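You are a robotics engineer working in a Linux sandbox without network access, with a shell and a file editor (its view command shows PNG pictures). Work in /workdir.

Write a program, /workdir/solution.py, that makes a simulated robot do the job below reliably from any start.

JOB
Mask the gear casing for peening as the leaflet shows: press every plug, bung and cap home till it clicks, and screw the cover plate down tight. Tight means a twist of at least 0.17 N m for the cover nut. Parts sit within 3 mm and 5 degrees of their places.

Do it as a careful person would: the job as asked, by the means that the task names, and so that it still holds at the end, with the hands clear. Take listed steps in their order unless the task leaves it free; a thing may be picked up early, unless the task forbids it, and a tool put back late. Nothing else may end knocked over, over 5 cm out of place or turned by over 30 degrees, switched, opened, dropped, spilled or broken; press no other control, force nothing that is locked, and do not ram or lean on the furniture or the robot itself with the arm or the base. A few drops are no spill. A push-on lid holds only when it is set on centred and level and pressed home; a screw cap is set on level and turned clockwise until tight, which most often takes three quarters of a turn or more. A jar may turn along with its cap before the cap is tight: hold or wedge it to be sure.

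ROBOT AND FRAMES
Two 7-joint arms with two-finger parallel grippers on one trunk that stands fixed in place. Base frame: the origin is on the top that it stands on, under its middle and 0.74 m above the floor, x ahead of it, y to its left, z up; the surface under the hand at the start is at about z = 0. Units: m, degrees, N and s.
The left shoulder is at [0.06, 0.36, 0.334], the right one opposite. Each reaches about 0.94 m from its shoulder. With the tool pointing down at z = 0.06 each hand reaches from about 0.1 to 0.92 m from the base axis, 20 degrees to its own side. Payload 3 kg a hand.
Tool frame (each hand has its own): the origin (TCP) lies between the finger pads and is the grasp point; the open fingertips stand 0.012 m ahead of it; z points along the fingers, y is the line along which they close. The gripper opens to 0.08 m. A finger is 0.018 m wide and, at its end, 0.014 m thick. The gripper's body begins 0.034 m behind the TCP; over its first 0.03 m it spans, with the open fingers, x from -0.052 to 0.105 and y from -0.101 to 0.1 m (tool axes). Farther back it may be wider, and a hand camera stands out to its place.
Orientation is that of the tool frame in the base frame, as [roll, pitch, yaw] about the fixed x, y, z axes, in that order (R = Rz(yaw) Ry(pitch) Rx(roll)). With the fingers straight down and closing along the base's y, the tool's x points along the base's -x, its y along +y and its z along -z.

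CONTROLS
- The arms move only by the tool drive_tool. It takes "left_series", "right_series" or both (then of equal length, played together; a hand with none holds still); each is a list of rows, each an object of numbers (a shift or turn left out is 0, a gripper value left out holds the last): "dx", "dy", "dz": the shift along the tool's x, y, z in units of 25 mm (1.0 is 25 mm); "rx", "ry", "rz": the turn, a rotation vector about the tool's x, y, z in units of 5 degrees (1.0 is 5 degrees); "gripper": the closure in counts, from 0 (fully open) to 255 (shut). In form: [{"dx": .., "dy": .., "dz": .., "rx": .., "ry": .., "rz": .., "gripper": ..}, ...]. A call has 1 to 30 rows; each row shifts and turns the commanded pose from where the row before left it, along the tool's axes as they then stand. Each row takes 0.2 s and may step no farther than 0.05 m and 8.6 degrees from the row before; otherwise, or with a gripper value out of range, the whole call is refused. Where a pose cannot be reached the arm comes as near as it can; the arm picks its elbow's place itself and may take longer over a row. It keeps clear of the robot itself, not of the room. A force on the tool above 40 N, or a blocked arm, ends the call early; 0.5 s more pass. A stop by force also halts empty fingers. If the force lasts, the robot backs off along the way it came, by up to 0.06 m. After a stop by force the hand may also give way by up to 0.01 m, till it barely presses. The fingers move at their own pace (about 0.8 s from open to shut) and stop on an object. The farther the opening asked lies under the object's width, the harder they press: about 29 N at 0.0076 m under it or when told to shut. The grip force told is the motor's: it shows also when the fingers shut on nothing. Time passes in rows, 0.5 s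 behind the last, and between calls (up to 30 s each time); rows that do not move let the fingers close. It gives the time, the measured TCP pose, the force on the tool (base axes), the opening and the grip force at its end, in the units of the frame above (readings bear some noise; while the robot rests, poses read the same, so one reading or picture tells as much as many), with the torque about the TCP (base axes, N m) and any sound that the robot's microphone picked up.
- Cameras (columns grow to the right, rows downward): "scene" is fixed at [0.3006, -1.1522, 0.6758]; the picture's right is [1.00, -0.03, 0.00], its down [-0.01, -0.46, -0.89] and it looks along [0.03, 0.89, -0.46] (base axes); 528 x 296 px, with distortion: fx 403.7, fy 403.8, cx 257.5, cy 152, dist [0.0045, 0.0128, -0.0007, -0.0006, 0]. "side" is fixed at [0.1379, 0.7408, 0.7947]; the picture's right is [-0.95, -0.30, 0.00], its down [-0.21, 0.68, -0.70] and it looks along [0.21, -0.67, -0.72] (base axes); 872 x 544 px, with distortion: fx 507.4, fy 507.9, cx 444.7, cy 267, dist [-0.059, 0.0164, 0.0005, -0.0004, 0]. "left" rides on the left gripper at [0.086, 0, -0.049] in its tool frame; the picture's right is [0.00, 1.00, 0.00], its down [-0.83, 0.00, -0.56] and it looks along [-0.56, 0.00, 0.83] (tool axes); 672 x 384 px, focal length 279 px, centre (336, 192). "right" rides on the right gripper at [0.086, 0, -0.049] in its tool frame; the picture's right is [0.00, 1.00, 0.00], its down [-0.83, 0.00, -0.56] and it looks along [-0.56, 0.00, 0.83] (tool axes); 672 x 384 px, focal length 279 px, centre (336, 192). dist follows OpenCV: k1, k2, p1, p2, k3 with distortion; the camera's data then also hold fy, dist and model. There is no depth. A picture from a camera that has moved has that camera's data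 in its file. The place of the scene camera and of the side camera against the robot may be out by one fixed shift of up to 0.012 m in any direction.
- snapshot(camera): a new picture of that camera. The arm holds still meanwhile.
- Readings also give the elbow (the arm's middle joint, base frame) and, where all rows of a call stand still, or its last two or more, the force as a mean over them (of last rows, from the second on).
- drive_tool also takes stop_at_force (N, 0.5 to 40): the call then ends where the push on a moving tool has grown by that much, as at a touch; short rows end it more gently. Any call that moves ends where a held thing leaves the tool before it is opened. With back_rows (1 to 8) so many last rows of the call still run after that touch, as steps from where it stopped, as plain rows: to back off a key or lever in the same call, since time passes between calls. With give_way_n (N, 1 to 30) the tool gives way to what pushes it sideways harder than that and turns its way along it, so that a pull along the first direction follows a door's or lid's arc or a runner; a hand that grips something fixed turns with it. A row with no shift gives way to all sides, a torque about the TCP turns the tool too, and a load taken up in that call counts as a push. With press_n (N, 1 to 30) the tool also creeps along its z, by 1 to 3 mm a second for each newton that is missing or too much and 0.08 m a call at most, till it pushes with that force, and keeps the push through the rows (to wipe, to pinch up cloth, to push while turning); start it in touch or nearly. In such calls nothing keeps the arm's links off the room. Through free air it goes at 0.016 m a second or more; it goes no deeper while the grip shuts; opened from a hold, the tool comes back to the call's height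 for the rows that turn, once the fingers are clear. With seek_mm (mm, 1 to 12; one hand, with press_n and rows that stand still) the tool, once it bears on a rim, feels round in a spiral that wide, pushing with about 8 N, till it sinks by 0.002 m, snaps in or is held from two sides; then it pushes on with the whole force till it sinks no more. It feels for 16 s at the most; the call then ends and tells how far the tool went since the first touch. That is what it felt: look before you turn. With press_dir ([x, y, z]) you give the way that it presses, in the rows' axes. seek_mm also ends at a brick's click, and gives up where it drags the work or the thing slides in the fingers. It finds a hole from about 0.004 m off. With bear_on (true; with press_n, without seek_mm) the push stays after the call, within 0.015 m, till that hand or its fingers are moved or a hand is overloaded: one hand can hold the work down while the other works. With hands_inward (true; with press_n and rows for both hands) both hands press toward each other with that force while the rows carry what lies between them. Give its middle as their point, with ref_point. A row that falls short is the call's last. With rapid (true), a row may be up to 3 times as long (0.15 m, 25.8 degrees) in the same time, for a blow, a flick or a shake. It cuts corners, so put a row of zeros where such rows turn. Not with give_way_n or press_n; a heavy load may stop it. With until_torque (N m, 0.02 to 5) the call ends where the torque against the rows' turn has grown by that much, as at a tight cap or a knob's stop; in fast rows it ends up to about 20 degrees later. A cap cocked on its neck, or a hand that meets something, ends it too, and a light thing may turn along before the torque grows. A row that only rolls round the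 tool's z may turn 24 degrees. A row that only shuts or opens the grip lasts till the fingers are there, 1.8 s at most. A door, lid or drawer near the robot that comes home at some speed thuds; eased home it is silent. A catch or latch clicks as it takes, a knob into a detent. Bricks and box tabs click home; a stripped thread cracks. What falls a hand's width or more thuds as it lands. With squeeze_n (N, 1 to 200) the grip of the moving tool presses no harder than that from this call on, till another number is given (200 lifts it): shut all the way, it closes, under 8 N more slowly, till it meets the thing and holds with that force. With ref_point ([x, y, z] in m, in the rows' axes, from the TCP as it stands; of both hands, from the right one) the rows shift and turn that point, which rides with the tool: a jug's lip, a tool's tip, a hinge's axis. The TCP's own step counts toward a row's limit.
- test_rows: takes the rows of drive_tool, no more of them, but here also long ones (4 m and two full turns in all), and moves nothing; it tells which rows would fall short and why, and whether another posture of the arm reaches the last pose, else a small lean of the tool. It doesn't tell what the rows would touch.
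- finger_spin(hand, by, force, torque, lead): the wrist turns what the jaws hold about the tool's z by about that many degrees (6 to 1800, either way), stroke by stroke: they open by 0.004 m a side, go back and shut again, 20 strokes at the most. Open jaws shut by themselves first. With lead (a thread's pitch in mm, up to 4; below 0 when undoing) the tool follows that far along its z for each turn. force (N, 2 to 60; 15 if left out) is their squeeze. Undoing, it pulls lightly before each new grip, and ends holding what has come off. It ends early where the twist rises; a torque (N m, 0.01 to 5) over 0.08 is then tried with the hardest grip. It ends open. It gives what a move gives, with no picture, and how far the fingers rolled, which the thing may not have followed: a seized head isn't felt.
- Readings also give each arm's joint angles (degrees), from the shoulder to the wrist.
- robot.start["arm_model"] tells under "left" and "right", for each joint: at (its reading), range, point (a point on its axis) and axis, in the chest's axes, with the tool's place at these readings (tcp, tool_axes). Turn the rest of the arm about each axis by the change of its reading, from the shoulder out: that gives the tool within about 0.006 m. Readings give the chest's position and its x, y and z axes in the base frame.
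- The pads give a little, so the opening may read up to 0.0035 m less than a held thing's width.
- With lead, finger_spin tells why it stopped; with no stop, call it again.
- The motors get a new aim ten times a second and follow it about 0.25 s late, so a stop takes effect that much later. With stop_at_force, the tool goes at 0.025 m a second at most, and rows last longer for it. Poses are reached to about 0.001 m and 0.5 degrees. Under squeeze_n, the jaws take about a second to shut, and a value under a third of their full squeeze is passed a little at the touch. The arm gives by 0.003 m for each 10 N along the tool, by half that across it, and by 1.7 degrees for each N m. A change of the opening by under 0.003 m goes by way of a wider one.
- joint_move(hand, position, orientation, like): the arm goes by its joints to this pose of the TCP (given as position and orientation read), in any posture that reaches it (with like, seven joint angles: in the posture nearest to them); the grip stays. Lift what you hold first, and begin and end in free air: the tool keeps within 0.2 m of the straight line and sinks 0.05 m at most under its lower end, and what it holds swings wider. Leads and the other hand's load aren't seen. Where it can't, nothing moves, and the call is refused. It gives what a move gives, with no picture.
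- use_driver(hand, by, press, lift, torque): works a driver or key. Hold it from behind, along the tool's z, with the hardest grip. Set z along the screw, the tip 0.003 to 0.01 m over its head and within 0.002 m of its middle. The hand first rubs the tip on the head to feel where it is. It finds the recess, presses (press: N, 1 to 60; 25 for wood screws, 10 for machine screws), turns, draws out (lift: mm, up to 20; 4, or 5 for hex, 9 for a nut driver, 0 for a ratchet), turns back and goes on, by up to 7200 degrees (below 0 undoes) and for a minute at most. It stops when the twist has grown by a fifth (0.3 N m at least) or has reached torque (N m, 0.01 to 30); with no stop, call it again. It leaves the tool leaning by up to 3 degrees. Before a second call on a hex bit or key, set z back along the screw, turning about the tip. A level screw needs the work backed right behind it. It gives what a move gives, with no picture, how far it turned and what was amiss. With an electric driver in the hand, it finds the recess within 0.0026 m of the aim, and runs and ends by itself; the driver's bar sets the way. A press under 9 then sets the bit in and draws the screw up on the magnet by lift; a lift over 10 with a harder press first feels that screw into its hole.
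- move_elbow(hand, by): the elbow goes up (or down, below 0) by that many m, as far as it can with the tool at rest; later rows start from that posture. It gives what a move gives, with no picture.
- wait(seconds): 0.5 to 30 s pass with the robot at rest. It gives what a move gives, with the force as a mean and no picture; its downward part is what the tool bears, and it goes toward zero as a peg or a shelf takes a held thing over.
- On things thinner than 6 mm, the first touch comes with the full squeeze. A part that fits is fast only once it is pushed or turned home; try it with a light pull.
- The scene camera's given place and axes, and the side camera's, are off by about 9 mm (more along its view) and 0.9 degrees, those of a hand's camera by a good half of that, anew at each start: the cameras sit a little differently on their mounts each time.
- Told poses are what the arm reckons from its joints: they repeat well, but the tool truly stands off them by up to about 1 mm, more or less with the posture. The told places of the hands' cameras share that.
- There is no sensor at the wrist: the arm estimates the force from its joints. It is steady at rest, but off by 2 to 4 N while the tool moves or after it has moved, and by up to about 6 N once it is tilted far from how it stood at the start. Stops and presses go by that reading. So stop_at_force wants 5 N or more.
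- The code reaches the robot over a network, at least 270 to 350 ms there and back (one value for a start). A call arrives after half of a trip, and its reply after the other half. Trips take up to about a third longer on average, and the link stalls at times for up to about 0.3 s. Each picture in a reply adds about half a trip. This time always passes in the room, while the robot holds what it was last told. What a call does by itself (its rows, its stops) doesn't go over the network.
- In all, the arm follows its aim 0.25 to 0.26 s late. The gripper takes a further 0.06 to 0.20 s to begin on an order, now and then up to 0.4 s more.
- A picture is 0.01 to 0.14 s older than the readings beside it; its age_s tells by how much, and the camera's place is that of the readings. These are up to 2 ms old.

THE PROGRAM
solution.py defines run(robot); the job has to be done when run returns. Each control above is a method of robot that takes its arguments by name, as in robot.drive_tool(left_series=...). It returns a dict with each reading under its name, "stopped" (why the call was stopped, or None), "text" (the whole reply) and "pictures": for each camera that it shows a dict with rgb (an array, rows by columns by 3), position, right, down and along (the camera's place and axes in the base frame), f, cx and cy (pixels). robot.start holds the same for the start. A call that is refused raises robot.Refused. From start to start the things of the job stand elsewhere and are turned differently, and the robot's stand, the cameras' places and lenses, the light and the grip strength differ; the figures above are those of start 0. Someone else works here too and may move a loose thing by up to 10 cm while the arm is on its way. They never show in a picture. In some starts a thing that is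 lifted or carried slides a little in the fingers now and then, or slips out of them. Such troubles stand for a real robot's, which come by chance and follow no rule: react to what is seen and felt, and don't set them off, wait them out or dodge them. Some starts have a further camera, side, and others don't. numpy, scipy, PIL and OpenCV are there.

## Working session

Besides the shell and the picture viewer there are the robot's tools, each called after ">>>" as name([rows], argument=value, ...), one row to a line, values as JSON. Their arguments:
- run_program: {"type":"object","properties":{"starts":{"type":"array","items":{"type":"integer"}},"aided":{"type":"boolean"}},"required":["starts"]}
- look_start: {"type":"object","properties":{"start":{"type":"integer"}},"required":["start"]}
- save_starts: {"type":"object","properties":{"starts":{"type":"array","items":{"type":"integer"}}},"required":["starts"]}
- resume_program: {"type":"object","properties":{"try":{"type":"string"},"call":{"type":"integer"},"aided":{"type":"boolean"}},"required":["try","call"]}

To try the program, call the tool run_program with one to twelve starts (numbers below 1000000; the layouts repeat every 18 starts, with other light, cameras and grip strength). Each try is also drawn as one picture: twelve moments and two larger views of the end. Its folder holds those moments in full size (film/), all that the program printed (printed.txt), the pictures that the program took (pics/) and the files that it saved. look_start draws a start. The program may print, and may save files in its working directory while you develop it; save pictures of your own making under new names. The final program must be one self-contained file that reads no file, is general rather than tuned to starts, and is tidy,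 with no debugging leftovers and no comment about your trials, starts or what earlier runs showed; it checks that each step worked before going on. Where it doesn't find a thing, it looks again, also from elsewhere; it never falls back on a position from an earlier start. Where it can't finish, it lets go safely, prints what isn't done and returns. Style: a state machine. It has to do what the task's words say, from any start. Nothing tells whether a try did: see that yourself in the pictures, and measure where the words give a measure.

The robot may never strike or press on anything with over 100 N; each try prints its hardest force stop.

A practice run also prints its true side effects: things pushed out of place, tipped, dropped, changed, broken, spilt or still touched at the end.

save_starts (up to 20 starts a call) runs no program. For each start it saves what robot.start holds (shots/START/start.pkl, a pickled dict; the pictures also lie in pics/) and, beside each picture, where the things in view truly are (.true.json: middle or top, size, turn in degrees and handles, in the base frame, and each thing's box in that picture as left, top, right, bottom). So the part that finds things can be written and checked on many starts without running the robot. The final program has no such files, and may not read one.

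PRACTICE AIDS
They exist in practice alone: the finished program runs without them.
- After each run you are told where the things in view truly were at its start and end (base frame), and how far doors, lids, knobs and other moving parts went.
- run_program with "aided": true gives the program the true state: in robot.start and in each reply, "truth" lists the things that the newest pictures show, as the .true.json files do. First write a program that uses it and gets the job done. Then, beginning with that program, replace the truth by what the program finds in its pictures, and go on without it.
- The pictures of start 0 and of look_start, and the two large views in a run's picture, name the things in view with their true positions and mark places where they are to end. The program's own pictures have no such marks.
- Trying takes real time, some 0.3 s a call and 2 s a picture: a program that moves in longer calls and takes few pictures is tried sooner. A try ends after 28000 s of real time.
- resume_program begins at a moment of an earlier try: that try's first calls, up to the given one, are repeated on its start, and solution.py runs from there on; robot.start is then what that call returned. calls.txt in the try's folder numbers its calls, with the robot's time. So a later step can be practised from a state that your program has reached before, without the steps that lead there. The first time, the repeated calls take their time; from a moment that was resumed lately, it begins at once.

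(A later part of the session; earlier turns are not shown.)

>>> run_program(starts=[18,19,20,21,22,23,24,25,26,27,28,29])

```text
start 18: the program ran to its end; ended at 1137 s after 464 calls; force stops 0; side effects: none; picture: runs/019_start18/film.png
truly, at the start (base frame, m): cover plate middle [0.292, -0.215, 0.009], turned 0.0 degrees; small plug middle [0.268, 0.404, 0.017], turned -66.0 degrees; small plug middle [0.515, 0.31, 0.017], turned -19.0 degrees; small plug middle [0.24, 0.361, 0.017], turned -151.0 degrees; small plug middle [0.441, 0.446, 0.017], turned -55.0 degrees; small plug middle [0.232, 0.203, 0.027], turned -162.0 degrees; small plug middle [0.201, 0.272, 0.017], turned -108.0 degrees; wide plug middle [0.388, 0.484, 0.017], turned 171.0 degrees; wide plug middle [0.394, 0.455, 0.013], turned 74.0 degrees; large bung middle [0.191, 0.071, 0.017], turned -43.0 degrees; small bung middle [0.502, -0.188, 0.017], turned -125.0 degrees; stud cap middle [0.179, -0.321, 0.011], turned -56.0 degrees; stud cap middle [0.337, -0.414, 0.011], turned -68.0 degrees; stud cap middle [0.477, -0.073, 0.011], turned 33.0 degrees; stud cap middle [0.247, -0.417, 0.011], turned -49.0 degrees; cover nut middle [0.161, -0.149, 0.008], turned -14.0 degrees
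truly, at the end (base frame, m): cover plate middle [0.339, -0.024, 0.067], turned 90.0 degrees; small plug middle [0.266, 0.09, 0.069], turned -6.0 degrees; small plug middle [0.413, -0.058, 0.069], turned -79.0 degrees; small plug middle [0.412, 0.196, 0.069], turned 179.0 degrees; small plug middle [0.267, -0.058, 0.069], turned -100.0 degrees; small plug middle [0.414, 0.09, 0.069], turned -162.0 degrees; small plug middle [0.268, 0.196, 0.069], turned 175.0 degrees; wide plug middle [0.363, 0.196, 0.069], turned 95.0 degrees; wide plug middle [0.317, 0.196, 0.069], turned -162.0 degrees; large bung middle [0.34, 0.136, 0.069], turned -58.0 degrees; small bung middle [0.34, 0.056, 0.069], turned -79.0 degrees; stud cap middle [0.41, 0.143, 0.067], turned -71.0 degrees; stud cap middle [0.27, 0.032, 0.067], turned 23.0 degrees; stud cap middle [0.41, 0.032, 0.067], turned 33.0 degrees; stud cap middle [0.27, 0.143, 0.067], turned 47.0 degrees; cover nut middle [0.374, -0.024, 0.079], turned -25.0 degrees
[550] The wide plug has shifted in the fingers.
[566] The wide plug didn't go home.
[579] The wide plug didn't go home.
[593] The wide plug didn't go home.
[607] The wide plug has shifted in the fingers.
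[1137] The casing is masked.

start 19: the program ran to its end; ended at 1387 s after 567 calls; force stops 0; side effects: none; picture: runs/019_start19/film.png
truly, at the start (base frame, m): cover plate middle [0.292, -0.265, 0.009], turned 0.0 degrees; small plug middle [0.247, 0.419, 0.017], turned 103.0 degrees; small plug middle [0.207, 0.099, 0.017], turned 157.0 degrees; small plug middle [0.513, 0.182, 0.017], turned -136.0 degrees; small plug middle [0.244, 0.372, 0.017], turned 27.0 degrees; small plug middle [0.218, 0.029, 0.017], turned -54.0 degrees; small plug middle [0.466, 0.286, 0.02], turned -19.0 degrees; wide plug middle [0.489, 0.232, 0.011], turned -74.0 degrees; wide plug middle [0.266, 0.192, 0.017], turned -56.0 degrees; large bung middle [0.152, -0.069, 0.017], turned 17.0 degrees; small bung middle [0.553, -0.31, 0.017], turned -13.0 degrees; stud cap middle [0.484, 0.123, 0.011], turned -171.0 degrees; stud cap middle [0.254, -0.449, 0.011], turned -89.0 degrees; stud cap middle [0.209, -0.188, 0.011], turned -20.0 degrees; stud cap middle [0.494, -0.196, 0.011], turned -18.0 degrees; cover nut middle [0.503, -0.047, 0.008], turned 136.0 degrees
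truly, at the end (base frame, m): cover plate middle [0.339, -0.074, 0.067], turned 90.0 degrees; small plug middle [0.413, -0.108, 0.069], turned 148.0 degrees; small plug middle [0.268, 0.146, 0.069], turned 127.0 degrees; small plug middle [0.266, 0.04, 0.069], turned -136.0 degrees; small plug middle [0.412, 0.146, 0.069], turned -42.0 degrees; small plug middle [0.414, 0.04, 0.069], turned -54.0 degrees; small plug middle [0.267, -0.109, 0.069], turned -109.0 degrees; wide plug middle [0.363, 0.146, 0.069], turned 26.0 degrees; wide plug middle [0.317, 0.146, 0.069], turned -101.0 degrees; large bung middle [0.34, 0.086, 0.069], turned 17.0 degrees; small bung middle [0.34, 0.006, 0.069], turned -13.0 degrees; stud cap middle [0.41, 0.093, 0.067], turned 160.0 degrees; stud cap middle [0.27, 0.093, 0.067], turned 29.0 degrees; stud cap middle [0.41, -0.018, 0.067], turned -21.0 degrees; stud cap middle [0.27, -0.018, 0.067], turned 146.0 degrees; cover nut middle [0.306, -0.074, 0.079], turned 117.0 degrees
[123] The cover plate doesn't lie as planned.
[620] The fingers didn't get the wide plug.
[953] The small plug has left the fingers.
[1056] Halted in carry: stopped (right hand): the held thing left the tool; the commanded pose is now the measured one
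[1056] The small plug has left the fingers.
[1386] The casing is masked.

start 20: the program ran to its end; ended at 1011 s after 394 calls; force stops 0; side effects: none; picture: runs/019_start20/film.png
truly, at the start (base frame, m): cover plate middle [0.32, -0.065, 0.009], turned -84.0 degrees; small plug middle [0.456, 0.556, 0.029], turned -102.0 degrees; small plug middle [0.429, 0.486, 0.029], turned -77.0 degrees; small plug middle [0.297, 0.455, 0.017], turned -158.0 degrees; small plug middle [0.336, 0.653, 0.008], turned -176.0 degrees; small plug middle [0.414, 0.624, 0.029], turned -12.0 degrees; small plug middle [0.468, 0.599, 0.017], turned 134.0 degrees; wide plug middle [0.474, 0.377, 0.011], turned -133.0 degrees; wide plug middle [0.385, 0.663, 0.017], turned 41.0 degrees; large bung middle [0.46, -0.027, 0.021], turned 178.0 degrees; small bung middle [0.46, -0.144, 0.021], turned 73.0 degrees; stud cap middle [0.482, 0.183, 0.011], turned -41.0 degrees; stud cap middle [0.192, -0.027, 0.011], turned 54.0 degrees; stud cap middle [0.211, -0.212, 0.011], turned 39.0 degrees; stud cap middle [0.38, -0.013, 0.015], turned -148.0 degrees; cover nut middle [0.083, 0.115, 0.008], turned 28.0 degrees
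truly, at the end (base frame, m): cover plate middle [0.341, 0.177, 0.067], turned -90.0 degrees; small plug middle [0.267, 0.142, 0.069], turned -87.0 degrees; small plug middle [0.412, 0.396, 0.069], turned -107.0 degrees; small plug middle [0.414, 0.29, 0.069], turned 141.0 degrees; small plug middle [0.413, 0.142, 0.069], turned -154.0 degrees; small plug middle [0.266, 0.29, 0.069], turned -42.0 degrees; small plug middle [0.268, 0.396, 0.069], turned 59.0 degrees; wide plug middle [0.317, 0.396, 0.069], turned -86.0 degrees; wide plug middle [0.364, 0.396, 0.069], turned 41.0 degrees; large bung middle [0.34, 0.336, 0.069], turned -167.0 degrees; small bung middle [0.34, 0.256, 0.069], turned 103.0 degrees; stud cap middle [0.41, 0.343, 0.067], turned -25.0 degrees; stud cap middle [0.27, 0.232, 0.067], turned 25.0 degrees; stud cap middle [0.27, 0.343, 0.067], turned -55.0 degrees; stud cap middle [0.41, 0.232, 0.067], turned -132.0 degrees; cover nut middle [0.374, 0.176, 0.079], turned -82.0 degrees
[1010] The casing is masked.

start 21: the program ran to its end; ended at 897 s after 368 calls; force stops 2, the hardest at 40 N; side effects: none; picture: runs/019_start21/film.png
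truly, at the start (base frame, m): cover plate middle [0.242, -0.143, 0.009], turned 131.0 degrees; small plug middle [0.187, 0.179, 0.027], turned 84.0 degrees; small plug middle [0.203, 0.464, 0.017], turned -131.0 degrees; small plug middle [0.157, 0.1, 0.017], turned 15.0 degrees; small plug middle [0.464, 0.39, 0.017], turned 135.0 degrees; small plug middle [0.411, 0.429, 0.017], turned -11.0 degrees; small plug middle [0.222, 0.297, 0.017], turned 57.0 degrees; wide plug middle [0.334, 0.348, 0.029], turned 141.0 degrees; wide plug middle [0.403, 0.479, 0.017], turned -179.0 degrees; large bung middle [0.335, -0.369, 0.017], turned 160.0 degrees; small bung middle [0.326, -0.189, 0.021], turned -89.0 degrees; stud cap middle [0.433, 0.122, 0.011], turned -176.0 degrees; stud cap middle [0.465, -0.166, 0.011], turned 44.0 degrees; stud cap middle [0.081, -0.043, 0.011], turned 116.0 degrees; stud cap middle [0.333, -0.096, 0.015], turned 25.0 degrees; cover nut middle [0.575, -0.256, 0.008], turned 7.0 degrees
truly, at the end (base frame, m): cover plate middle [0.289, 0.027, 0.067], turned 90.0 degrees; small plug middle [0.216, 0.14, 0.069], turned 83.0 degrees; small plug middle [0.362, 0.246, 0.069], turned -161.0 degrees; small plug middle [0.218, 0.246, 0.069], turned -75.0 degrees; small plug middle [0.364, 0.14, 0.069], turned 105.0 degrees; small plug middle [0.217, -0.008, 0.069], turned -40.0 degrees; small plug middle [0.363, -0.008, 0.069], turned -19.0 degrees; wide plug middle [0.268, 0.246, 0.07], turned 96.0 degrees; wide plug middle [0.313, 0.246, 0.069], turned 134.0 degrees; large bung middle [0.29, 0.186, 0.069], turned 70.0 degrees; small bung middle [0.29, 0.106, 0.069], turned -134.0 degrees; stud cap middle [0.36, 0.082, 0.067], turned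 155.0 degrees; stud cap middle [0.22, 0.193, 0.067], turned 58.0 degrees; stud cap middle [0.36, 0.193, 0.067], turned 130.0 degrees; stud cap middle [0.22, 0.082, 0.067], turned 54.0 degrees; cover nut middle [0.324, 0.026, 0.079], turned 31.0 degrees
[897] The casing is masked.

start 22: the program ran to its end; ended at 1179 s after 499 calls; force stops 4, the hardest at 40 N; side effects: none; picture: runs/019_start22/film.png
truly, at the start (base frame, m): cover plate middle [0.296, -0.302, 0.005], turned 96.0 degrees; small plug middle [0.343, 0.586, 0.008], turned 179.0 degrees; small plug middle [0.33, 0.423, 0.029], turned -68.0 degrees; small plug middle [0.286, 0.637, 0.017], turned 59.0 degrees; small plug middle [0.438, 0.562, 0.017], turned 146.0 degrees; small plug middle [0.431, 0.243, 0.017], turned -10.0 degrees; small plug middle [0.376, 0.428, 0.017], turned 138.0 degrees; wide plug middle [0.154, 0.486, 0.017], turned 108.0 degrees; wide plug middle [0.471, 0.457, 0.017], turned -112.0 degrees; large bung middle [0.378, -0.094, 0.021], turned -168.0 degrees; small bung middle [0.165, 0.049, 0.017], turned 48.0 degrees; stud cap middle [0.442, 0.088, 0.011], turned -94.0 degrees; stud cap middle [0.141, -0.156, 0.011], turned 164.0 degrees; stud cap middle [0.201, -0.162, 0.015], turned 156.0 degrees; stud cap middle [0.288, 0.042, 0.011], turned 157.0 degrees; cover nut middle [0.47, -0.067, 0.008], turned -18.0 degrees
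truly, at the end (base frame, m): cover plate middle [0.291, 0.127, 0.067], turned -90.0 degrees; small plug middle [0.217, 0.092, 0.069], turned -146.0 degrees; small plug middle [0.364, 0.24, 0.069], turned -113.0 degrees; small plug middle [0.218, 0.346, 0.069], turned 44.0 degrees; small plug middle [0.362, 0.346, 0.069], turned 86.0 degrees; small plug middle [0.216, 0.24, 0.069], turned 5.0 degrees; small plug middle [0.363, 0.092, 0.069], turned 78.0 degrees; wide plug middle [0.267, 0.346, 0.069], turned 3.0 degrees; wide plug middle [0.313, 0.346, 0.069], turned 163.0 degrees; large bung middle [0.29, 0.286, 0.069], turned -108.0 degrees; small bung middle [0.29, 0.206, 0.069], turned -27.0 degrees; stud cap middle [0.36, 0.293, 0.067], turned -110.0 degrees; stud cap middle [0.22, 0.293, 0.067], turned 59.0 degrees; stud cap middle [0.36, 0.182, 0.067], turned 156.0 degrees; stud cap middle [0.22, 0.182, 0.067], turned 157.0 degrees; cover nut middle [0.256, 0.126, 0.079], turned -66.0 degrees
[80] Halted in survey: stopped (right hand): the force on the tool passed its limit at 40 N (the readings are from after the stop); the commanded pose is now the mea
[208] The cover plate has shifted in the fingers.
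[217] The cover plate has shifted in the fingers.
[221] The cover plate has shifted in the fingers.
[226] The cover plate has shifted in the fingers.
[230] The cover plate has shifted in the fingers.
[234] The cover plate has shifted in the fingers.
[239] The cover plate has shifted in the fingers.
[244] The cover plate has shifted in the fingers.
[891] The stud cap didn't go home.
[999] The small plug has shifted in the fingers.
[1179] The casing is masked.

start 23: the program ran to its end; ended at 1357 s after 566 calls; force stops 0; side effects: none; picture: runs/019_start23/film.png
truly, at the start (base frame, m): cover plate middle [0.305, -0.117, 0.009], turned 1.0 degrees; small plug middle [0.44, 0.53, 0.017], turned -73.0 degrees; small plug middle [0.218, 0.268, 0.01], turned -72.0 degrees; small plug middle [0.27, 0.589, 0.017], turned 127.0 degrees; small plug middle [0.237, 0.506, 0.017], turned 18.0 degrees; small plug middle [0.202, 0.34, 0.017], turned 178.0 degrees; small plug middle [0.17, 0.263, 0.008], turned 97.0 degrees; wide plug middle [0.482, 0.497, 0.017], turned 167.0 degrees; wide plug middle [0.472, 0.352, 0.011], turned 152.0 degrees; large bung middle [0.165, 0.006, 0.017], turned 97.0 degrees; small bung middle [0.444, -0.196, 0.021], turned 91.0 degrees; stud cap middle [0.146, -0.089, 0.011], turned -103.0 degrees; stud cap middle [0.512, 0.025, 0.011], turned -79.0 degrees; stud cap middle [0.466, 0.256, 0.011], turned 19.0 degrees; stud cap middle [0.294, -0.249, 0.015], turned 26.0 degrees; cover nut middle [0.394, -0.302, 0.008], turned 69.0 degrees
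truly, at the end (base frame, m): cover plate middle [0.339, 0.077, 0.067], turned 90.0 degrees; small plug middle [0.413, 0.042, 0.069], turned -104.0 degrees; small plug middle [0.266, 0.19, 0.069], turned 71.0 degrees; small plug middle [0.267, 0.042, 0.069], turned 82.0 degrees; small plug middle [0.412, 0.296, 0.069], turned -28.0 degrees; small plug middle [0.414, 0.19, 0.069], turned 147.0 degrees; small plug middle [0.17, 0.263, 0.008], turned 97.0 degrees; wide plug middle [0.363, 0.296, 0.069], turned 138.0 degrees; wide plug middle [0.317, 0.296, 0.069], turned -94.0 degrees; large bung middle [0.34, 0.236, 0.069], turned 22.0 degrees; small bung middle [0.34, 0.156, 0.069], turned 91.0 degrees; stud cap middle [0.27, 0.132, 0.067], turned -41.0 degrees; stud cap middle [0.27, 0.243, 0.067], turned -77.0 degrees; stud cap middle [0.41, 0.132, 0.067], turned 20.0 degrees; stud cap middle [0.41, 0.243, 0.067], turned 114.0 degrees; cover nut middle [0.306, 0.076, 0.079], turned 154.0 degrees
[117] The cover plate doesn't lie as planned.
[1356] Not done: small plug.

start 24: the program ran to its end; ended at 1038 s after 433 calls; force stops 1, the hardest at 40 N; side effects: none; picture: runs/019_start24/film.png
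truly, at the start (base frame, m): cover plate middle [0.443, -0.296, 0.009], turned 12.0 degrees; small plug middle [0.202, 0.241, 0.017], turned -63.0 degrees; small plug middle [0.345, 0.258, 0.029], turned -7.0 degrees; small plug middle [0.461, 0.34, 0.017], turned -141.0 degrees; small plug middle [0.465, 0.007, 0.017], turned 145.0 degrees; small plug middle [0.271, 0.292, 0.029], turned -113.0 degrees; small plug middle [0.487, 0.088, 0.017], turned 83.0 degrees; wide plug middle [0.404, 0.27, 0.029], turned 41.0 degrees; wide plug middle [0.413, 0.143, 0.017], turned 30.0 degrees; large bung middle [0.498, -0.198, 0.017], turned -178.0 degrees; small bung middle [0.194, -0.33, 0.017], turned 85.0 degrees; stud cap middle [0.129, -0.196, 0.011], turned -140.0 degrees; stud cap middle [0.458, -0.417, 0.015], turned 113.0 degrees; stud cap middle [0.264, -0.422, 0.015], turned -88.0 degrees; stud cap middle [0.374, -0.212, 0.011], turned 84.0 degrees; cover nut middle [0.577, -0.268, 0.008], turned 66.0 degrees
truly, at the end (base frame, m): cover plate middle [0.339, -0.124, 0.067], turned -90.0 degrees; small plug middle [0.266, -0.01, 0.069], turned -124.0 degrees; small plug middle [0.267, -0.158, 0.069], turned 113.0 degrees; small plug middle [0.413, -0.158, 0.069], turned 159.0 degrees; small plug middle [0.268, 0.096, 0.069], turned 160.0 degrees; small plug middle [0.412, 0.096, 0.069], turned 173.0 degrees; small plug middle [0.414, -0.01, 0.069], turned 69.0 degrees; wide plug middle [0.363, 0.096, 0.069], turned 38.0 degrees; wide plug middle [0.317, 0.096, 0.069], turned -29.0 degrees; large bung middle [0.34, 0.036, 0.069], turned 152.0 degrees; small bung middle [0.34, -0.044, 0.069], turned 40.0 degrees; stud cap middle [0.27, 0.043, 0.067], turned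 148.0 degrees; stud cap middle [0.41, 0.043, 0.067], turned 128.0 degrees; stud cap middle [0.41, -0.068, 0.067], turned -39.0 degrees; stud cap middle [0.27, -0.068, 0.067], turned 113.0 degrees; cover nut middle [0.374, -0.124, 0.079], turned 121.0 degrees
[149] The cover plate has shifted in the fingers.
[154] The cover plate has shifted in the fingers.
[159] The cover plate has shifted in the fingers.
[163] The cover plate has shifted in the fingers.
[166] The cover plate has left the fingers.
[447] The cover nut has shifted in the fingers.
[453] The cover nut has shifted in the fingers.
[1038] The casing is masked.

start 25: the program ran to its end; ended at 1148 s after 484 calls; force stops 0; side effects: none; picture: runs/019_start25/film.png
truly, at the start (base frame, m): cover plate middle [0.304, -0.246, 0.009], turned -105.0 degrees; small plug middle [0.316, 0.481, 0.017], turned -165.0 degrees; small plug middle [0.201, 0.199, 0.008], turned 93.0 degrees; small plug middle [0.512, 0.08, 0.017], turned -152.0 degrees; small plug middle [0.487, 0.22, 0.017], turned -155.0 degrees; small plug middle [0.338, 0.347, 0.02], turned -143.0 degrees; small plug middle [0.246, 0.278, 0.017], turned -66.0 degrees; wide plug middle [0.428, 0.293, 0.029], turned -150.0 degrees; wide plug middle [0.499, 0.29, 0.017], turned 149.0 degrees; large bung middle [0.497, -0.014, 0.017], turned -88.0 degrees; small bung middle [0.554, -0.289, 0.017], turned -137.0 degrees; stud cap middle [0.532, -0.221, 0.011], turned -16.0 degrees; stud cap middle [0.144, -0.118, 0.011], turned 67.0 degrees; stud cap middle [0.258, -0.31, 0.015], turned -171.0 degrees; stud cap middle [0.443, -0.319, 0.015], turned -70.0 degrees; cover nut middle [0.171, -0.032, 0.008], turned -124.0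 degrees
truly, at the end (base frame, m): cover plate middle [0.341, -0.023, 0.067], turned -90.0 degrees; small plug middle [0.413, -0.058, 0.069], turned 120.0 degrees; small plug middle [0.266, 0.09, 0.069], turned -162.0 degrees; small plug middle [0.414, 0.09, 0.069], turned -151.0 degrees; small plug middle [0.268, 0.196, 0.069], turned -140.0 degrees; small plug middle [0.267, -0.058, 0.069], turned -46.0 degrees; small plug middle [0.412, 0.196, 0.069], turned -141.0 degrees; wide plug middle [0.318, 0.196, 0.069], turned -180.0 degrees; wide plug middle [0.363, 0.196, 0.069], turned 149.0 degrees; large bung middle [0.34, 0.136, 0.069], turned -119.0 degrees; small bung middle [0.34, 0.056, 0.069], turned -106.0 degrees; stud cap middle [0.27, 0.143, 0.067], turned -17.0 degrees; stud cap middle [0.27, 0.032, 0.067], turned 72.0 degrees; stud cap middle [0.41, 0.032, 0.067], turned -171.0 degrees; stud cap middle [0.41, 0.143, 0.067], turned -69.0 degrees; cover nut middle [0.306, -0.024, 0.079], turned -139.0 degrees
[121] The cover plate doesn't lie as planned.
[724] The stud cap has shifted in the fingers.
[745] The stud cap didn't go home.
[1148] The casing is masked.

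start 26: the program ran to its end; ended at 935 s after 399 calls; force stops 0; side effects: none; picture: runs/019_start26/film.png
truly, at the start (base frame, m): cover plate middle [0.299, -0.302, 0.009], turned -160.0 degrees; small plug middle [0.385, 0.287, 0.029], turned 1.0 degrees; small plug middle [0.209, 0.275, 0.017], turned 88.0 degrees; small plug middle [0.508, 0.303, 0.017], turned -99.0 degrees; small plug middle [0.386, 0.245, 0.017], turned -163.0 degrees; small plug middle [0.511, 0.115, 0.017], turned -144.0 degrees; small plug middle [0.249, 0.477, 0.017], turned 104.0 degrees; wide plug middle [0.496, 0.208, 0.017], turned 126.0 degrees; wide plug middle [0.494, 0.395, 0.017], turned -167.0 degrees; large bung middle [0.392, -0.177, 0.021], turned -17.0 degrees; small bung middle [0.183, 0.061, 0.017], turned -9.0 degrees; stud cap middle [0.176, -0.119, 0.011], turned 178.0 degrees; stud cap middle [0.375, -0.409, 0.011], turned -71.0 degrees; stud cap middle [0.133, -0.246, 0.011], turned -175.0 degrees; stud cap middle [0.51, -0.139, 0.011], turned -32.0 degrees; cover nut middle [0.225, -0.315, 0.01], turned -66.0 degrees
truly, at the end (base frame, m): cover plate middle [0.339, -0.024, 0.067], turned -90.0 degrees; small plug middle [0.414, 0.09, 0.069], turned -59.0 degrees; small plug middle [0.412, 0.196, 0.069], turned -1.0 degrees; small plug middle [0.413, -0.058, 0.069], turned -114.0 degrees; small plug middle [0.266, 0.09, 0.069], turned 151.0 degrees; small plug middle [0.268, 0.196, 0.069], turned -174.0 degrees; small plug middle [0.267, -0.058, 0.069], turned -31.0 degrees; wide plug middle [0.317, 0.196, 0.069], turned 126.0 degrees; wide plug middle [0.363, 0.196, 0.069], turned 119.0 degrees; large bung middle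 [0.34, 0.136, 0.069], turned -33.0 degrees; small bung middle [0.34, 0.056, 0.069], turned -9.0 degrees; stud cap middle [0.41, 0.032, 0.067], turned -137.0 degrees; stud cap middle [0.41, 0.143, 0.067], turned -57.0 degrees; stud cap middle [0.27, 0.032, 0.067], turned -78.0 degrees; stud cap middle [0.27, 0.143, 0.067], turned -32.0 degrees; cover nut middle [0.306, -0.024, 0.079], turned -146.0 degrees
[319] The cover nut has shifted in the fingers.
[680] The stud cap has shifted in the fingers.
[699] The stud cap didn't go home.
[722] The stud cap didn't go home.
[935] The casing is masked.

start 27: the program ran to its end; ended at 1144 s after 465 calls; force stops 1, the hardest at 40 N; side effects: none; picture: runs/019_start27/film.png
truly, at the start (base frame, m): cover plate middle [0.298, -0.1, 0.009], turned 6.0 degrees; small plug middle [0.413, 0.36, 0.017], turned -35.0 degrees; small plug middle [0.235, 0.233, 0.027], turned -113.0 degrees; small plug middle [0.213, 0.296, 0.017], turned -140.0 degrees; small plug middle [0.45, 0.545, 0.017], turned 37.0 degrees; small plug middle [0.484, 0.412, 0.017], turned 29.0 degrees; small plug middle [0.508, 0.109, 0.017], turned 62.0 degrees; wide plug middle [0.383, 0.569, 0.017], turned 119.0 degrees; wide plug middle [0.255, 0.487, 0.017], turned 13.0 degrees; large bung middle [0.401, -0.334, 0.017], turned 11.0 degrees; small bung middle [0.33, -0.2, 0.021], turned -94.0 degrees; stud cap middle [0.171, -0.191, 0.011], turned 60.0 degrees; stud cap middle [0.17, -0.131, 0.011], turned 67.0 degrees; stud cap middle [0.389, -0.196, 0.015], turned -95.0 degrees; stud cap middle [0.593, -0.131, 0.011], turned -11.0 degrees; cover nut middle [0.181, 0.069, 0.008], turned -149.0 degrees
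truly, at the end (base frame, m): cover plate middle [0.34, 0.076, 0.067], turned 90.0 degrees; small plug middle [0.413, 0.042, 0.069], turned -140.0 degrees; small plug middle [0.267, 0.042, 0.069], turned -129.0 degrees; small plug middle [0.266, 0.191, 0.069], turned 144.0 degrees; small plug middle [0.412, 0.296, 0.069], turned -26.0 degrees; small plug middle [0.414, 0.19, 0.069], turned 14.0 degrees; small plug middle [0.268, 0.296, 0.069], turned 77.0 degrees; wide plug middle [0.318, 0.296, 0.071], turned 86.0 degrees; wide plug middle [0.363, 0.296, 0.069], turned 13.0 degrees; large bung middle [0.34, 0.236, 0.069], turned -5.0 degrees; small bung middle [0.34, 0.156, 0.069], turned -94.0 degrees; stud cap middle [0.41, 0.243, 0.067], turned 64.0 degrees; stud cap middle [0.41, 0.132, 0.067], turned 170.0 degrees; stud cap middle [0.27, 0.132, 0.067], turned -94.0 degrees; stud cap middle [0.27, 0.243, 0.067], turned 48.0 degrees; cover nut middle [0.306, 0.076, 0.079], turned 77.0 degrees
[134] The cover plate has left the fingers.
[604] The small bung has shifted in the fingers.
[633] The large bung has left the fingers.
[792] The wide plug has shifted in the fingers.
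[1144] The casing is masked.

start 28: the program ran to its end; ended at 1026 s after 411 calls; force stops 2, the hardest at 40 N; side effects: none; picture: runs/019_start28/film.png
truly, at the start (base frame, m): cover plate middle [0.285, -0.292, 0.009], turned 178.0 degrees; small plug middle [0.465, 0.294, 0.017], turned -8.0 degrees; small plug middle [0.499, 0.232, 0.017], turned 176.0 degrees; small plug middle [0.464, 0.211, 0.017], turned -11.0 degrees; small plug middle [0.449, 0.441, 0.017], turned 166.0 degrees; small plug middle [0.327, 0.483, 0.017], turned 135.0 degrees; small plug middle [0.199, 0.293, 0.017], turned 120.0 degrees; wide plug middle [0.479, 0.048, 0.017], turned -116.0 degrees; wide plug middle [0.238, 0.437, 0.011], turned -100.0 degrees; large bung middle [0.542, -0.234, 0.017], turned -155.0 degrees; small bung middle [0.221, -0.194, 0.017], turned -101.0 degrees; stud cap middle [0.383, -0.309, 0.015], turned 0.0 degrees; stud cap middle [0.473, -0.256, 0.015], turned -155.0 degrees; stud cap middle [0.534, -0.307, 0.011], turned -144.0 degrees; stud cap middle [0.09, -0.049, 0.011], turned -118.0 degrees; cover nut middle [0.43, -0.444, 0.008], turned 79.0 degrees
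truly, at the end (base frame, m): cover plate middle [0.339, -0.024, 0.067], turned -90.0 degrees; small plug middle [0.266, 0.09, 0.069], turned -53.0 degrees; small plug middle [0.268, 0.196, 0.069], turned 161.0 degrees; small plug middle [0.414, 0.09, 0.069], turned -56.0 degrees; small plug middle [0.413, -0.058, 0.069], turned 106.0 degrees; small plug middle [0.267, -0.058, 0.069], turned 0.0 degrees; small plug middle [0.412, 0.197, 0.069], turned 60.0 degrees; wide plug middle [0.317, 0.196, 0.069], turned -86.0 degrees; wide plug middle [0.363, 0.196, 0.069], turned -59.0 degrees; large bung middle [0.34, 0.136, 0.069], turned -66.0 degrees; small bung middle [0.34, 0.056, 0.069], turned -71.0 degrees; stud cap middle [0.27, 0.143, 0.067], turned 45.0 degrees; stud cap middle [0.27, 0.032, 0.067], turned 24.0 degrees; stud cap middle [0.41, 0.143, 0.067], turned -100.0 degrees; stud cap middle [0.41, 0.032, 0.067], turned -118.0 degrees; cover nut middle [0.374, -0.024, 0.079], turned 99.0 degrees
[769] The stud cap doesn't lie as planned.
[1026] The casing is masked.

start 29: the program ran to its end; ended at 1190 s after 469 calls; force stops 0; side effects: none; picture: runs/019_start29/film.png
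truly, at the start (base frame, m): cover plate middle [0.292, -0.315, 0.009], turned 0.0 degrees; small plug middle [0.495, 0.253, 0.017], turned 163.0 degrees; small plug middle [0.428, 0.345, 0.008], turned -17.0 degrees; small plug middle [0.302, 0.365, 0.017], turned -47.0 degrees; small plug middle [0.368, 0.39, 0.017], turned 48.0 degrees; small plug middle [0.276, 0.255, 0.012], turned -73.0 degrees; small plug middle [0.359, 0.154, 0.017], turned 165.0 degrees; wide plug middle [0.47, 0.139, 0.017], turned 6.0 degrees; wide plug middle [0.46, 0.27, 0.011], turned 90.0 degrees; large bung middle [0.502, -0.154, 0.017], turned -93.0 degrees; small bung middle [0.581, -0.298, 0.017], turned -178.0 degrees; stud cap middle [0.492, 0.045, 0.011], turned -119.0 degrees; stud cap middle [0.17, -0.08, 0.011], turned 52.0 degrees; stud cap middle [0.356, -0.319, 0.015], turned -119.0 degrees; stud cap middle [0.227, -0.417, 0.011], turned 112.0 degrees; cover nut middle [0.44, -0.421, 0.012], turned 170.0 degrees
truly, at the end (base frame, m): cover plate middle [0.339, -0.124, 0.067], turned 90.0 degrees; small plug middle [0.413, -0.158, 0.069], turned 118.0 degrees; small plug middle [0.412, 0.096, 0.069], turned 94.0 degrees; small plug middle [0.268, 0.096, 0.069], turned -91.0 degrees; small plug middle [0.266, -0.01, 0.069], turned 18.0 degrees; small plug middle [0.267, -0.158, 0.069], turned -11.0 degrees; small plug middle [0.414, -0.01, 0.069], turned 105.0 degrees; wide plug middle [0.317, 0.096, 0.069], turned 7.0 degrees; wide plug middle [0.364, 0.096, 0.069], turned -79.0 degrees; large bung middle [0.34, 0.036, 0.069], turned -79.0 degrees; small bung middle [0.34, -0.044, 0.069], turned -88.0 degrees; stud cap middle [0.41, -0.068, 0.067], turned -116.0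 degrees; stud cap middle [0.41, 0.043, 0.067], turned 67.0 degrees; stud cap middle [0.27, 0.043, 0.067], turned -133.0 degrees; stud cap middle [0.27, -0.068, 0.067], turned 172.0 degrees; cover nut middle [0.374, -0.124, 0.079], turned -162.0 degrees
[503] The large bung has shifted in the fingers.
[1059] Halted in carry: stopped (right hand): the held thing left the tool; the commanded pose is now the measured one
[1060] The small plug has left the fingers.
[1190] The casing is masked.
```

```bash
cd /workdir
for s in 21 22 24 27 28; do echo "== $s"; grep -n -B3 -A1 "passed its limit\|blocked" runs/019_start$s/log.txt | cut -c1-260; done
```

```text
== 21
164-  118 t290.2 drive14 r [323.9  25.8  87.2] q [  44   15   11  143   -8   22 -169]  F [-0.2 -0.7  0.6] g34.8/0 e [-0.6 -0.5 -0.9] 
165-    stroke (270, False, 0.22)
166-  119 t291.4 drive1 r [323.9  25.9  87.2] q [  44   15   11  143   -8   22 -169]  F [-0.3  0.6  0.2] g23.7/21 e [-0.6 -0.4 -0.9] 
167:  120 t293.7 drive12 r [325.1  25.3  87. ] q [ 59  15  -3 143   3  22 -91]  F [-0.7  1.1  0.7] g24.0/21 e [ 0.6 -1.  -0.4] {'until_torque': 0.25} STOP 5 (right): the force on the tool passed its limit at 40 N (the readings are from after the stop)
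168-  121 t296.2 drive7 r [324.4  26.2  88. ] q [  43   15   12  143   -7   22 -170]  F [ 0.   0.4 -0.3] g34.2/0 e [-0.1 -0.1 -0. ] 
--
244-  172 t420.7 drive14 l [255.3  26.4  84.9] q [ 56   6   3 158  -2  16  91]  F [1.9 0.3 2. ] g34.5/0 e [-0.   0.  -3.8] 
245-    stroke (270, False, -0.09)
246-  173 t422.1 drive1 l [255.8  25.6  84.7] q [ 56   6   3 158  -2  16  91]  F [ 2.3 -4.8  0.6] g24.6/21 e [ 0.5 -0.8 -4. ] 
247:  174 t425.7 drive12 l [255.9  25.7  84.6] q [ 34   7  24 158 -10  16 -90]  F [ 1.4 -0.8  2.4] g24.0/21 e [ 0.6 -0.7 -3.3] {'until_torque': 0.25} STOP 10 (left): the force on the tool passed its limit at 40 N (the readings are from after the stop)
248-  175 t429.1 drive12 l [255.1  26.5  88.3] q [ 57   5   3 158  -1  16  90]  F [0.4 0.3 1.2] g33.9/0 e [-0.2  0.1  0.3] 
== 22
28-  37 t73.0 joint r [286.3 220.  199.5] q [72 31 -3 91  0 75 -6] d0 F [ 0.1 -0.9  0.2] g80.0/0 e [-0.3  0.3 -0.5] 
29-  39 snapshot right
30-  40 t77.7 joint r [632.4 -37.5 353.1] q [11 17 21 95 -8 64 -9] d1 F [-0.2 -1.1  0.8] g80.0/0 e [ 0.4 -0.4 -0.1] 
31:  41 t79.9 joint r [ 672.4 -163.4  351.3] q [-10  15  31 100  -8  63 -10] d130 F [-0.8  0.   0. ] g80.0/0 e [302.7 654.1  33.5]  stopped (right): the force on the tool passed its limit at 40 N (the readings are from after the stop)
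32:PRINT Halted in survey: stopped (right hand): the force on the tool passed its limit at 40 N (the readings are from after the stop); the commanded pose is now the measured one
33-RECOVER 
--
321-  225 t490.2 drive15 r [255.6 126.3  84.4] q [  62   21    5  132   -4   27 -169]  F [-1.1 -2.3  2.2] g34.3/0 e [ 0.4 -0.1 -3.6] 
322-    stroke (270, False, -0.08)
323-  226 t491.7 drive1 r [255.9 126.1  84.1] q [  62   21    5  132   -4   27 -169]  F [ 0.2 -4.3  2.2] g24.4/24 e [ 0.7 -0.3 -3.9] 
324:  227 t495.6 drive12 r [255.9 126.1  84.2] q [100  25 -29 132  25  29  -3]  F [1.6 0.  1. ] g24.4/24 e [ 0.7 -0.3 -3.1] {'until_torque': 0.25} STOP 10 (right): the force on the tool passed its limit at 40 N (the readings are from after the stop)
325-  228 t499.0 drive12 r [255.3 126.   88. ] q [  63   21    5  133   -4   26 -169]  F [-0.2 -1.2  0.1] g34.3/0 e [ 0.1 -0.4 -0. ] 
--
395-    stroke (270, False, -0.13)
396-  274 t620.9 drive1 r [324.1 126.6  85.4] q [  56   25    6  126   -5   29 -175]  F [ 0.1 -2.8  2.3] g23.8/24 e [-0.2  0.3 -3.3] 
397-  275 t625.0 drive12 r [324.1 125.7  84.1] q [106  34 -43 124  40  37  64]  F [ 0.7 -2.3  4.7] g24.3/24 e [-0.2 -0.6 -3.8] {'until_torque': 0.25}
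398:  276 t628.3 drive15 r [322.9 127.3  84.5] q [ 74  25 -12 126   9  30 -91]  F [-0.8 -0.6 -0.1] g34.0/0 e [-1.4  1.  -3.5]  STOP 11 (right): the force on the tool passed its limit at 40 N (the readings are from after the stop)
399-    stroke (270, False, -0.11)
--
583-  held [1.5 0.1 8.3] lean 35.5 -0.1 shift [-0.1 -0.2  0. ]
584-SET stud cap
585-  377 t885.7 drive21 l [225.5 180.4  73. ] q [ 34   4   5 161  18  49   8]  F [-1.4 -1.4  1.9] g13.8/24 e [ 0.3 -0.6  6. ] {'stop_at_force': 22} STOP 21 (left): the force on the tool changed by as much as was asked; the commanded pose now lies on the row's
586:  378 t887.9 drive7 l [226.8 180.1  70.1] q [ 34   5   5 161  18  49   8]  F [-1.3 -1.3  1.3] g13.9/24 e [ 1.3 -0.3  5.8] {'stop_at_force': 32} STOP 7 (left): the force on the tool passed its limit at 40 N (the readings are from after the stop)
587-  379 t889.2 drive2 l [226.3 180.1  72.8] q [ 34   4   5 161  18  49   8]  F [-1.4 -0.7  0. ] g13.9/24 e [-0.5  0.  -0.1] 
== 24
676-  plan right small plug [202.1 241.3  16.3] t0 -> [266.5  -9.8  68.5] cost 2.0 0.2 1.0 th0 o0.0 z27.2 w18 cpu 0.4
677-GRIP small plug
678-  406 t977.4 drive15 r [202.3 241.7  27.3] q [ 67  40  10 110 -12  30 -20]  F [ 1.  -0.6  1. ] g30.2/0 e [0.2 0.5 0.3] {'stop_at_force': 10}
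679:  407 t978.8 drive1 r [202.4 241.8  27.6] q [ 67  40  10 110 -12  30 -20]  F [ 0.3 -0.4  3.3] g11.5/42 e [0.3 0.6 0.6]  STOP 1 (right): the force on the tool passed its limit at 40 N (the readings are from after the stop)
680-  408 t980.8 drive6 r [201.8 241.5 149.3] q [ 64  26  14 112  -8  42 -23]  F [ 0.1 -0.4 -0.2] g11.5/42 e [-0.4  0.3 -0.7] 
== 27
221-  161 t397.7 drive14 r [373.9  76.6  85.3] q [  46   23    8  130   -7   28 -171]  F [ 0.4  0.5 -0.9] g35.0/0 e [-0.4  0.3 -3.4] 
222-    stroke (270, False, 0.11)
223-  162 t399.0 drive1 r [374.4  76.3  85.4] q [  46   23    8  130   -7   28 -171]  F [ 0.   0.3 -1. ] g23.8/23 e [ 0.1 -0.  -3.3] 
224:  163 t403.8 drive12 r [374.7  76.   84.5] q [ 98  31 -41 128  37  34  63]  F [ 0.6 -1.  -1.1] g24.4/23 e [ 0.4 -0.3 -3.4] {'until_torque': 0.25} STOP 12 (right): the force on the tool passed its limit at 40 N (the readings are from after the stop)
225-  164 t408.1 drive15 r [374.6  76.   88.2] q [  46   22    7  130   -6   28 -172]  F [ 0.8  0.2 -1.3] g34.2/0 e [ 0.3 -0.3  0.2] 
== 28
250-  177 t426.0 drive14 l [306.  -23.5  85.1] q [ 54  14   2 146  -2  20  89]  F [-0.3 -0.1  1.6] g34.9/0 e [ 0.1  0.1 -3.6] 
251-    stroke (270, False, -0.05)
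252-  178 t427.6 drive1 l [306.5 -24.2  85.2] q [ 54  14   3 146  -2  20  89]  F [ 0.8 -2.2  1.3] g23.9/20 e [ 0.6 -0.6 -3.5] 
253:  179 t432.0 drive12 l [305.4 -24.   84.7] q [  11   19   41  144  -32   24 -122]  F [-0.3 -0.6  1.4] g24.0/20 e [-0.5 -0.4 -3.2] {'until_torque': 0.25} STOP 12 (left): the force on the tool passed its limit at 40 N (the readings are from after the stop)
254:  180 t433.6 drive14 l [305.2 -23.8  84.8] q [  11   19   41  144  -32   24 -122]  F [-0.3 -1.4  2.1] g34.0/0 e [-0.7 -0.2 -3.2]  STOP 3 (left): the force on the tool passed its limit at 40 N (the readings are from after the stop)
255-    stroke (233, True, -0.2)
```

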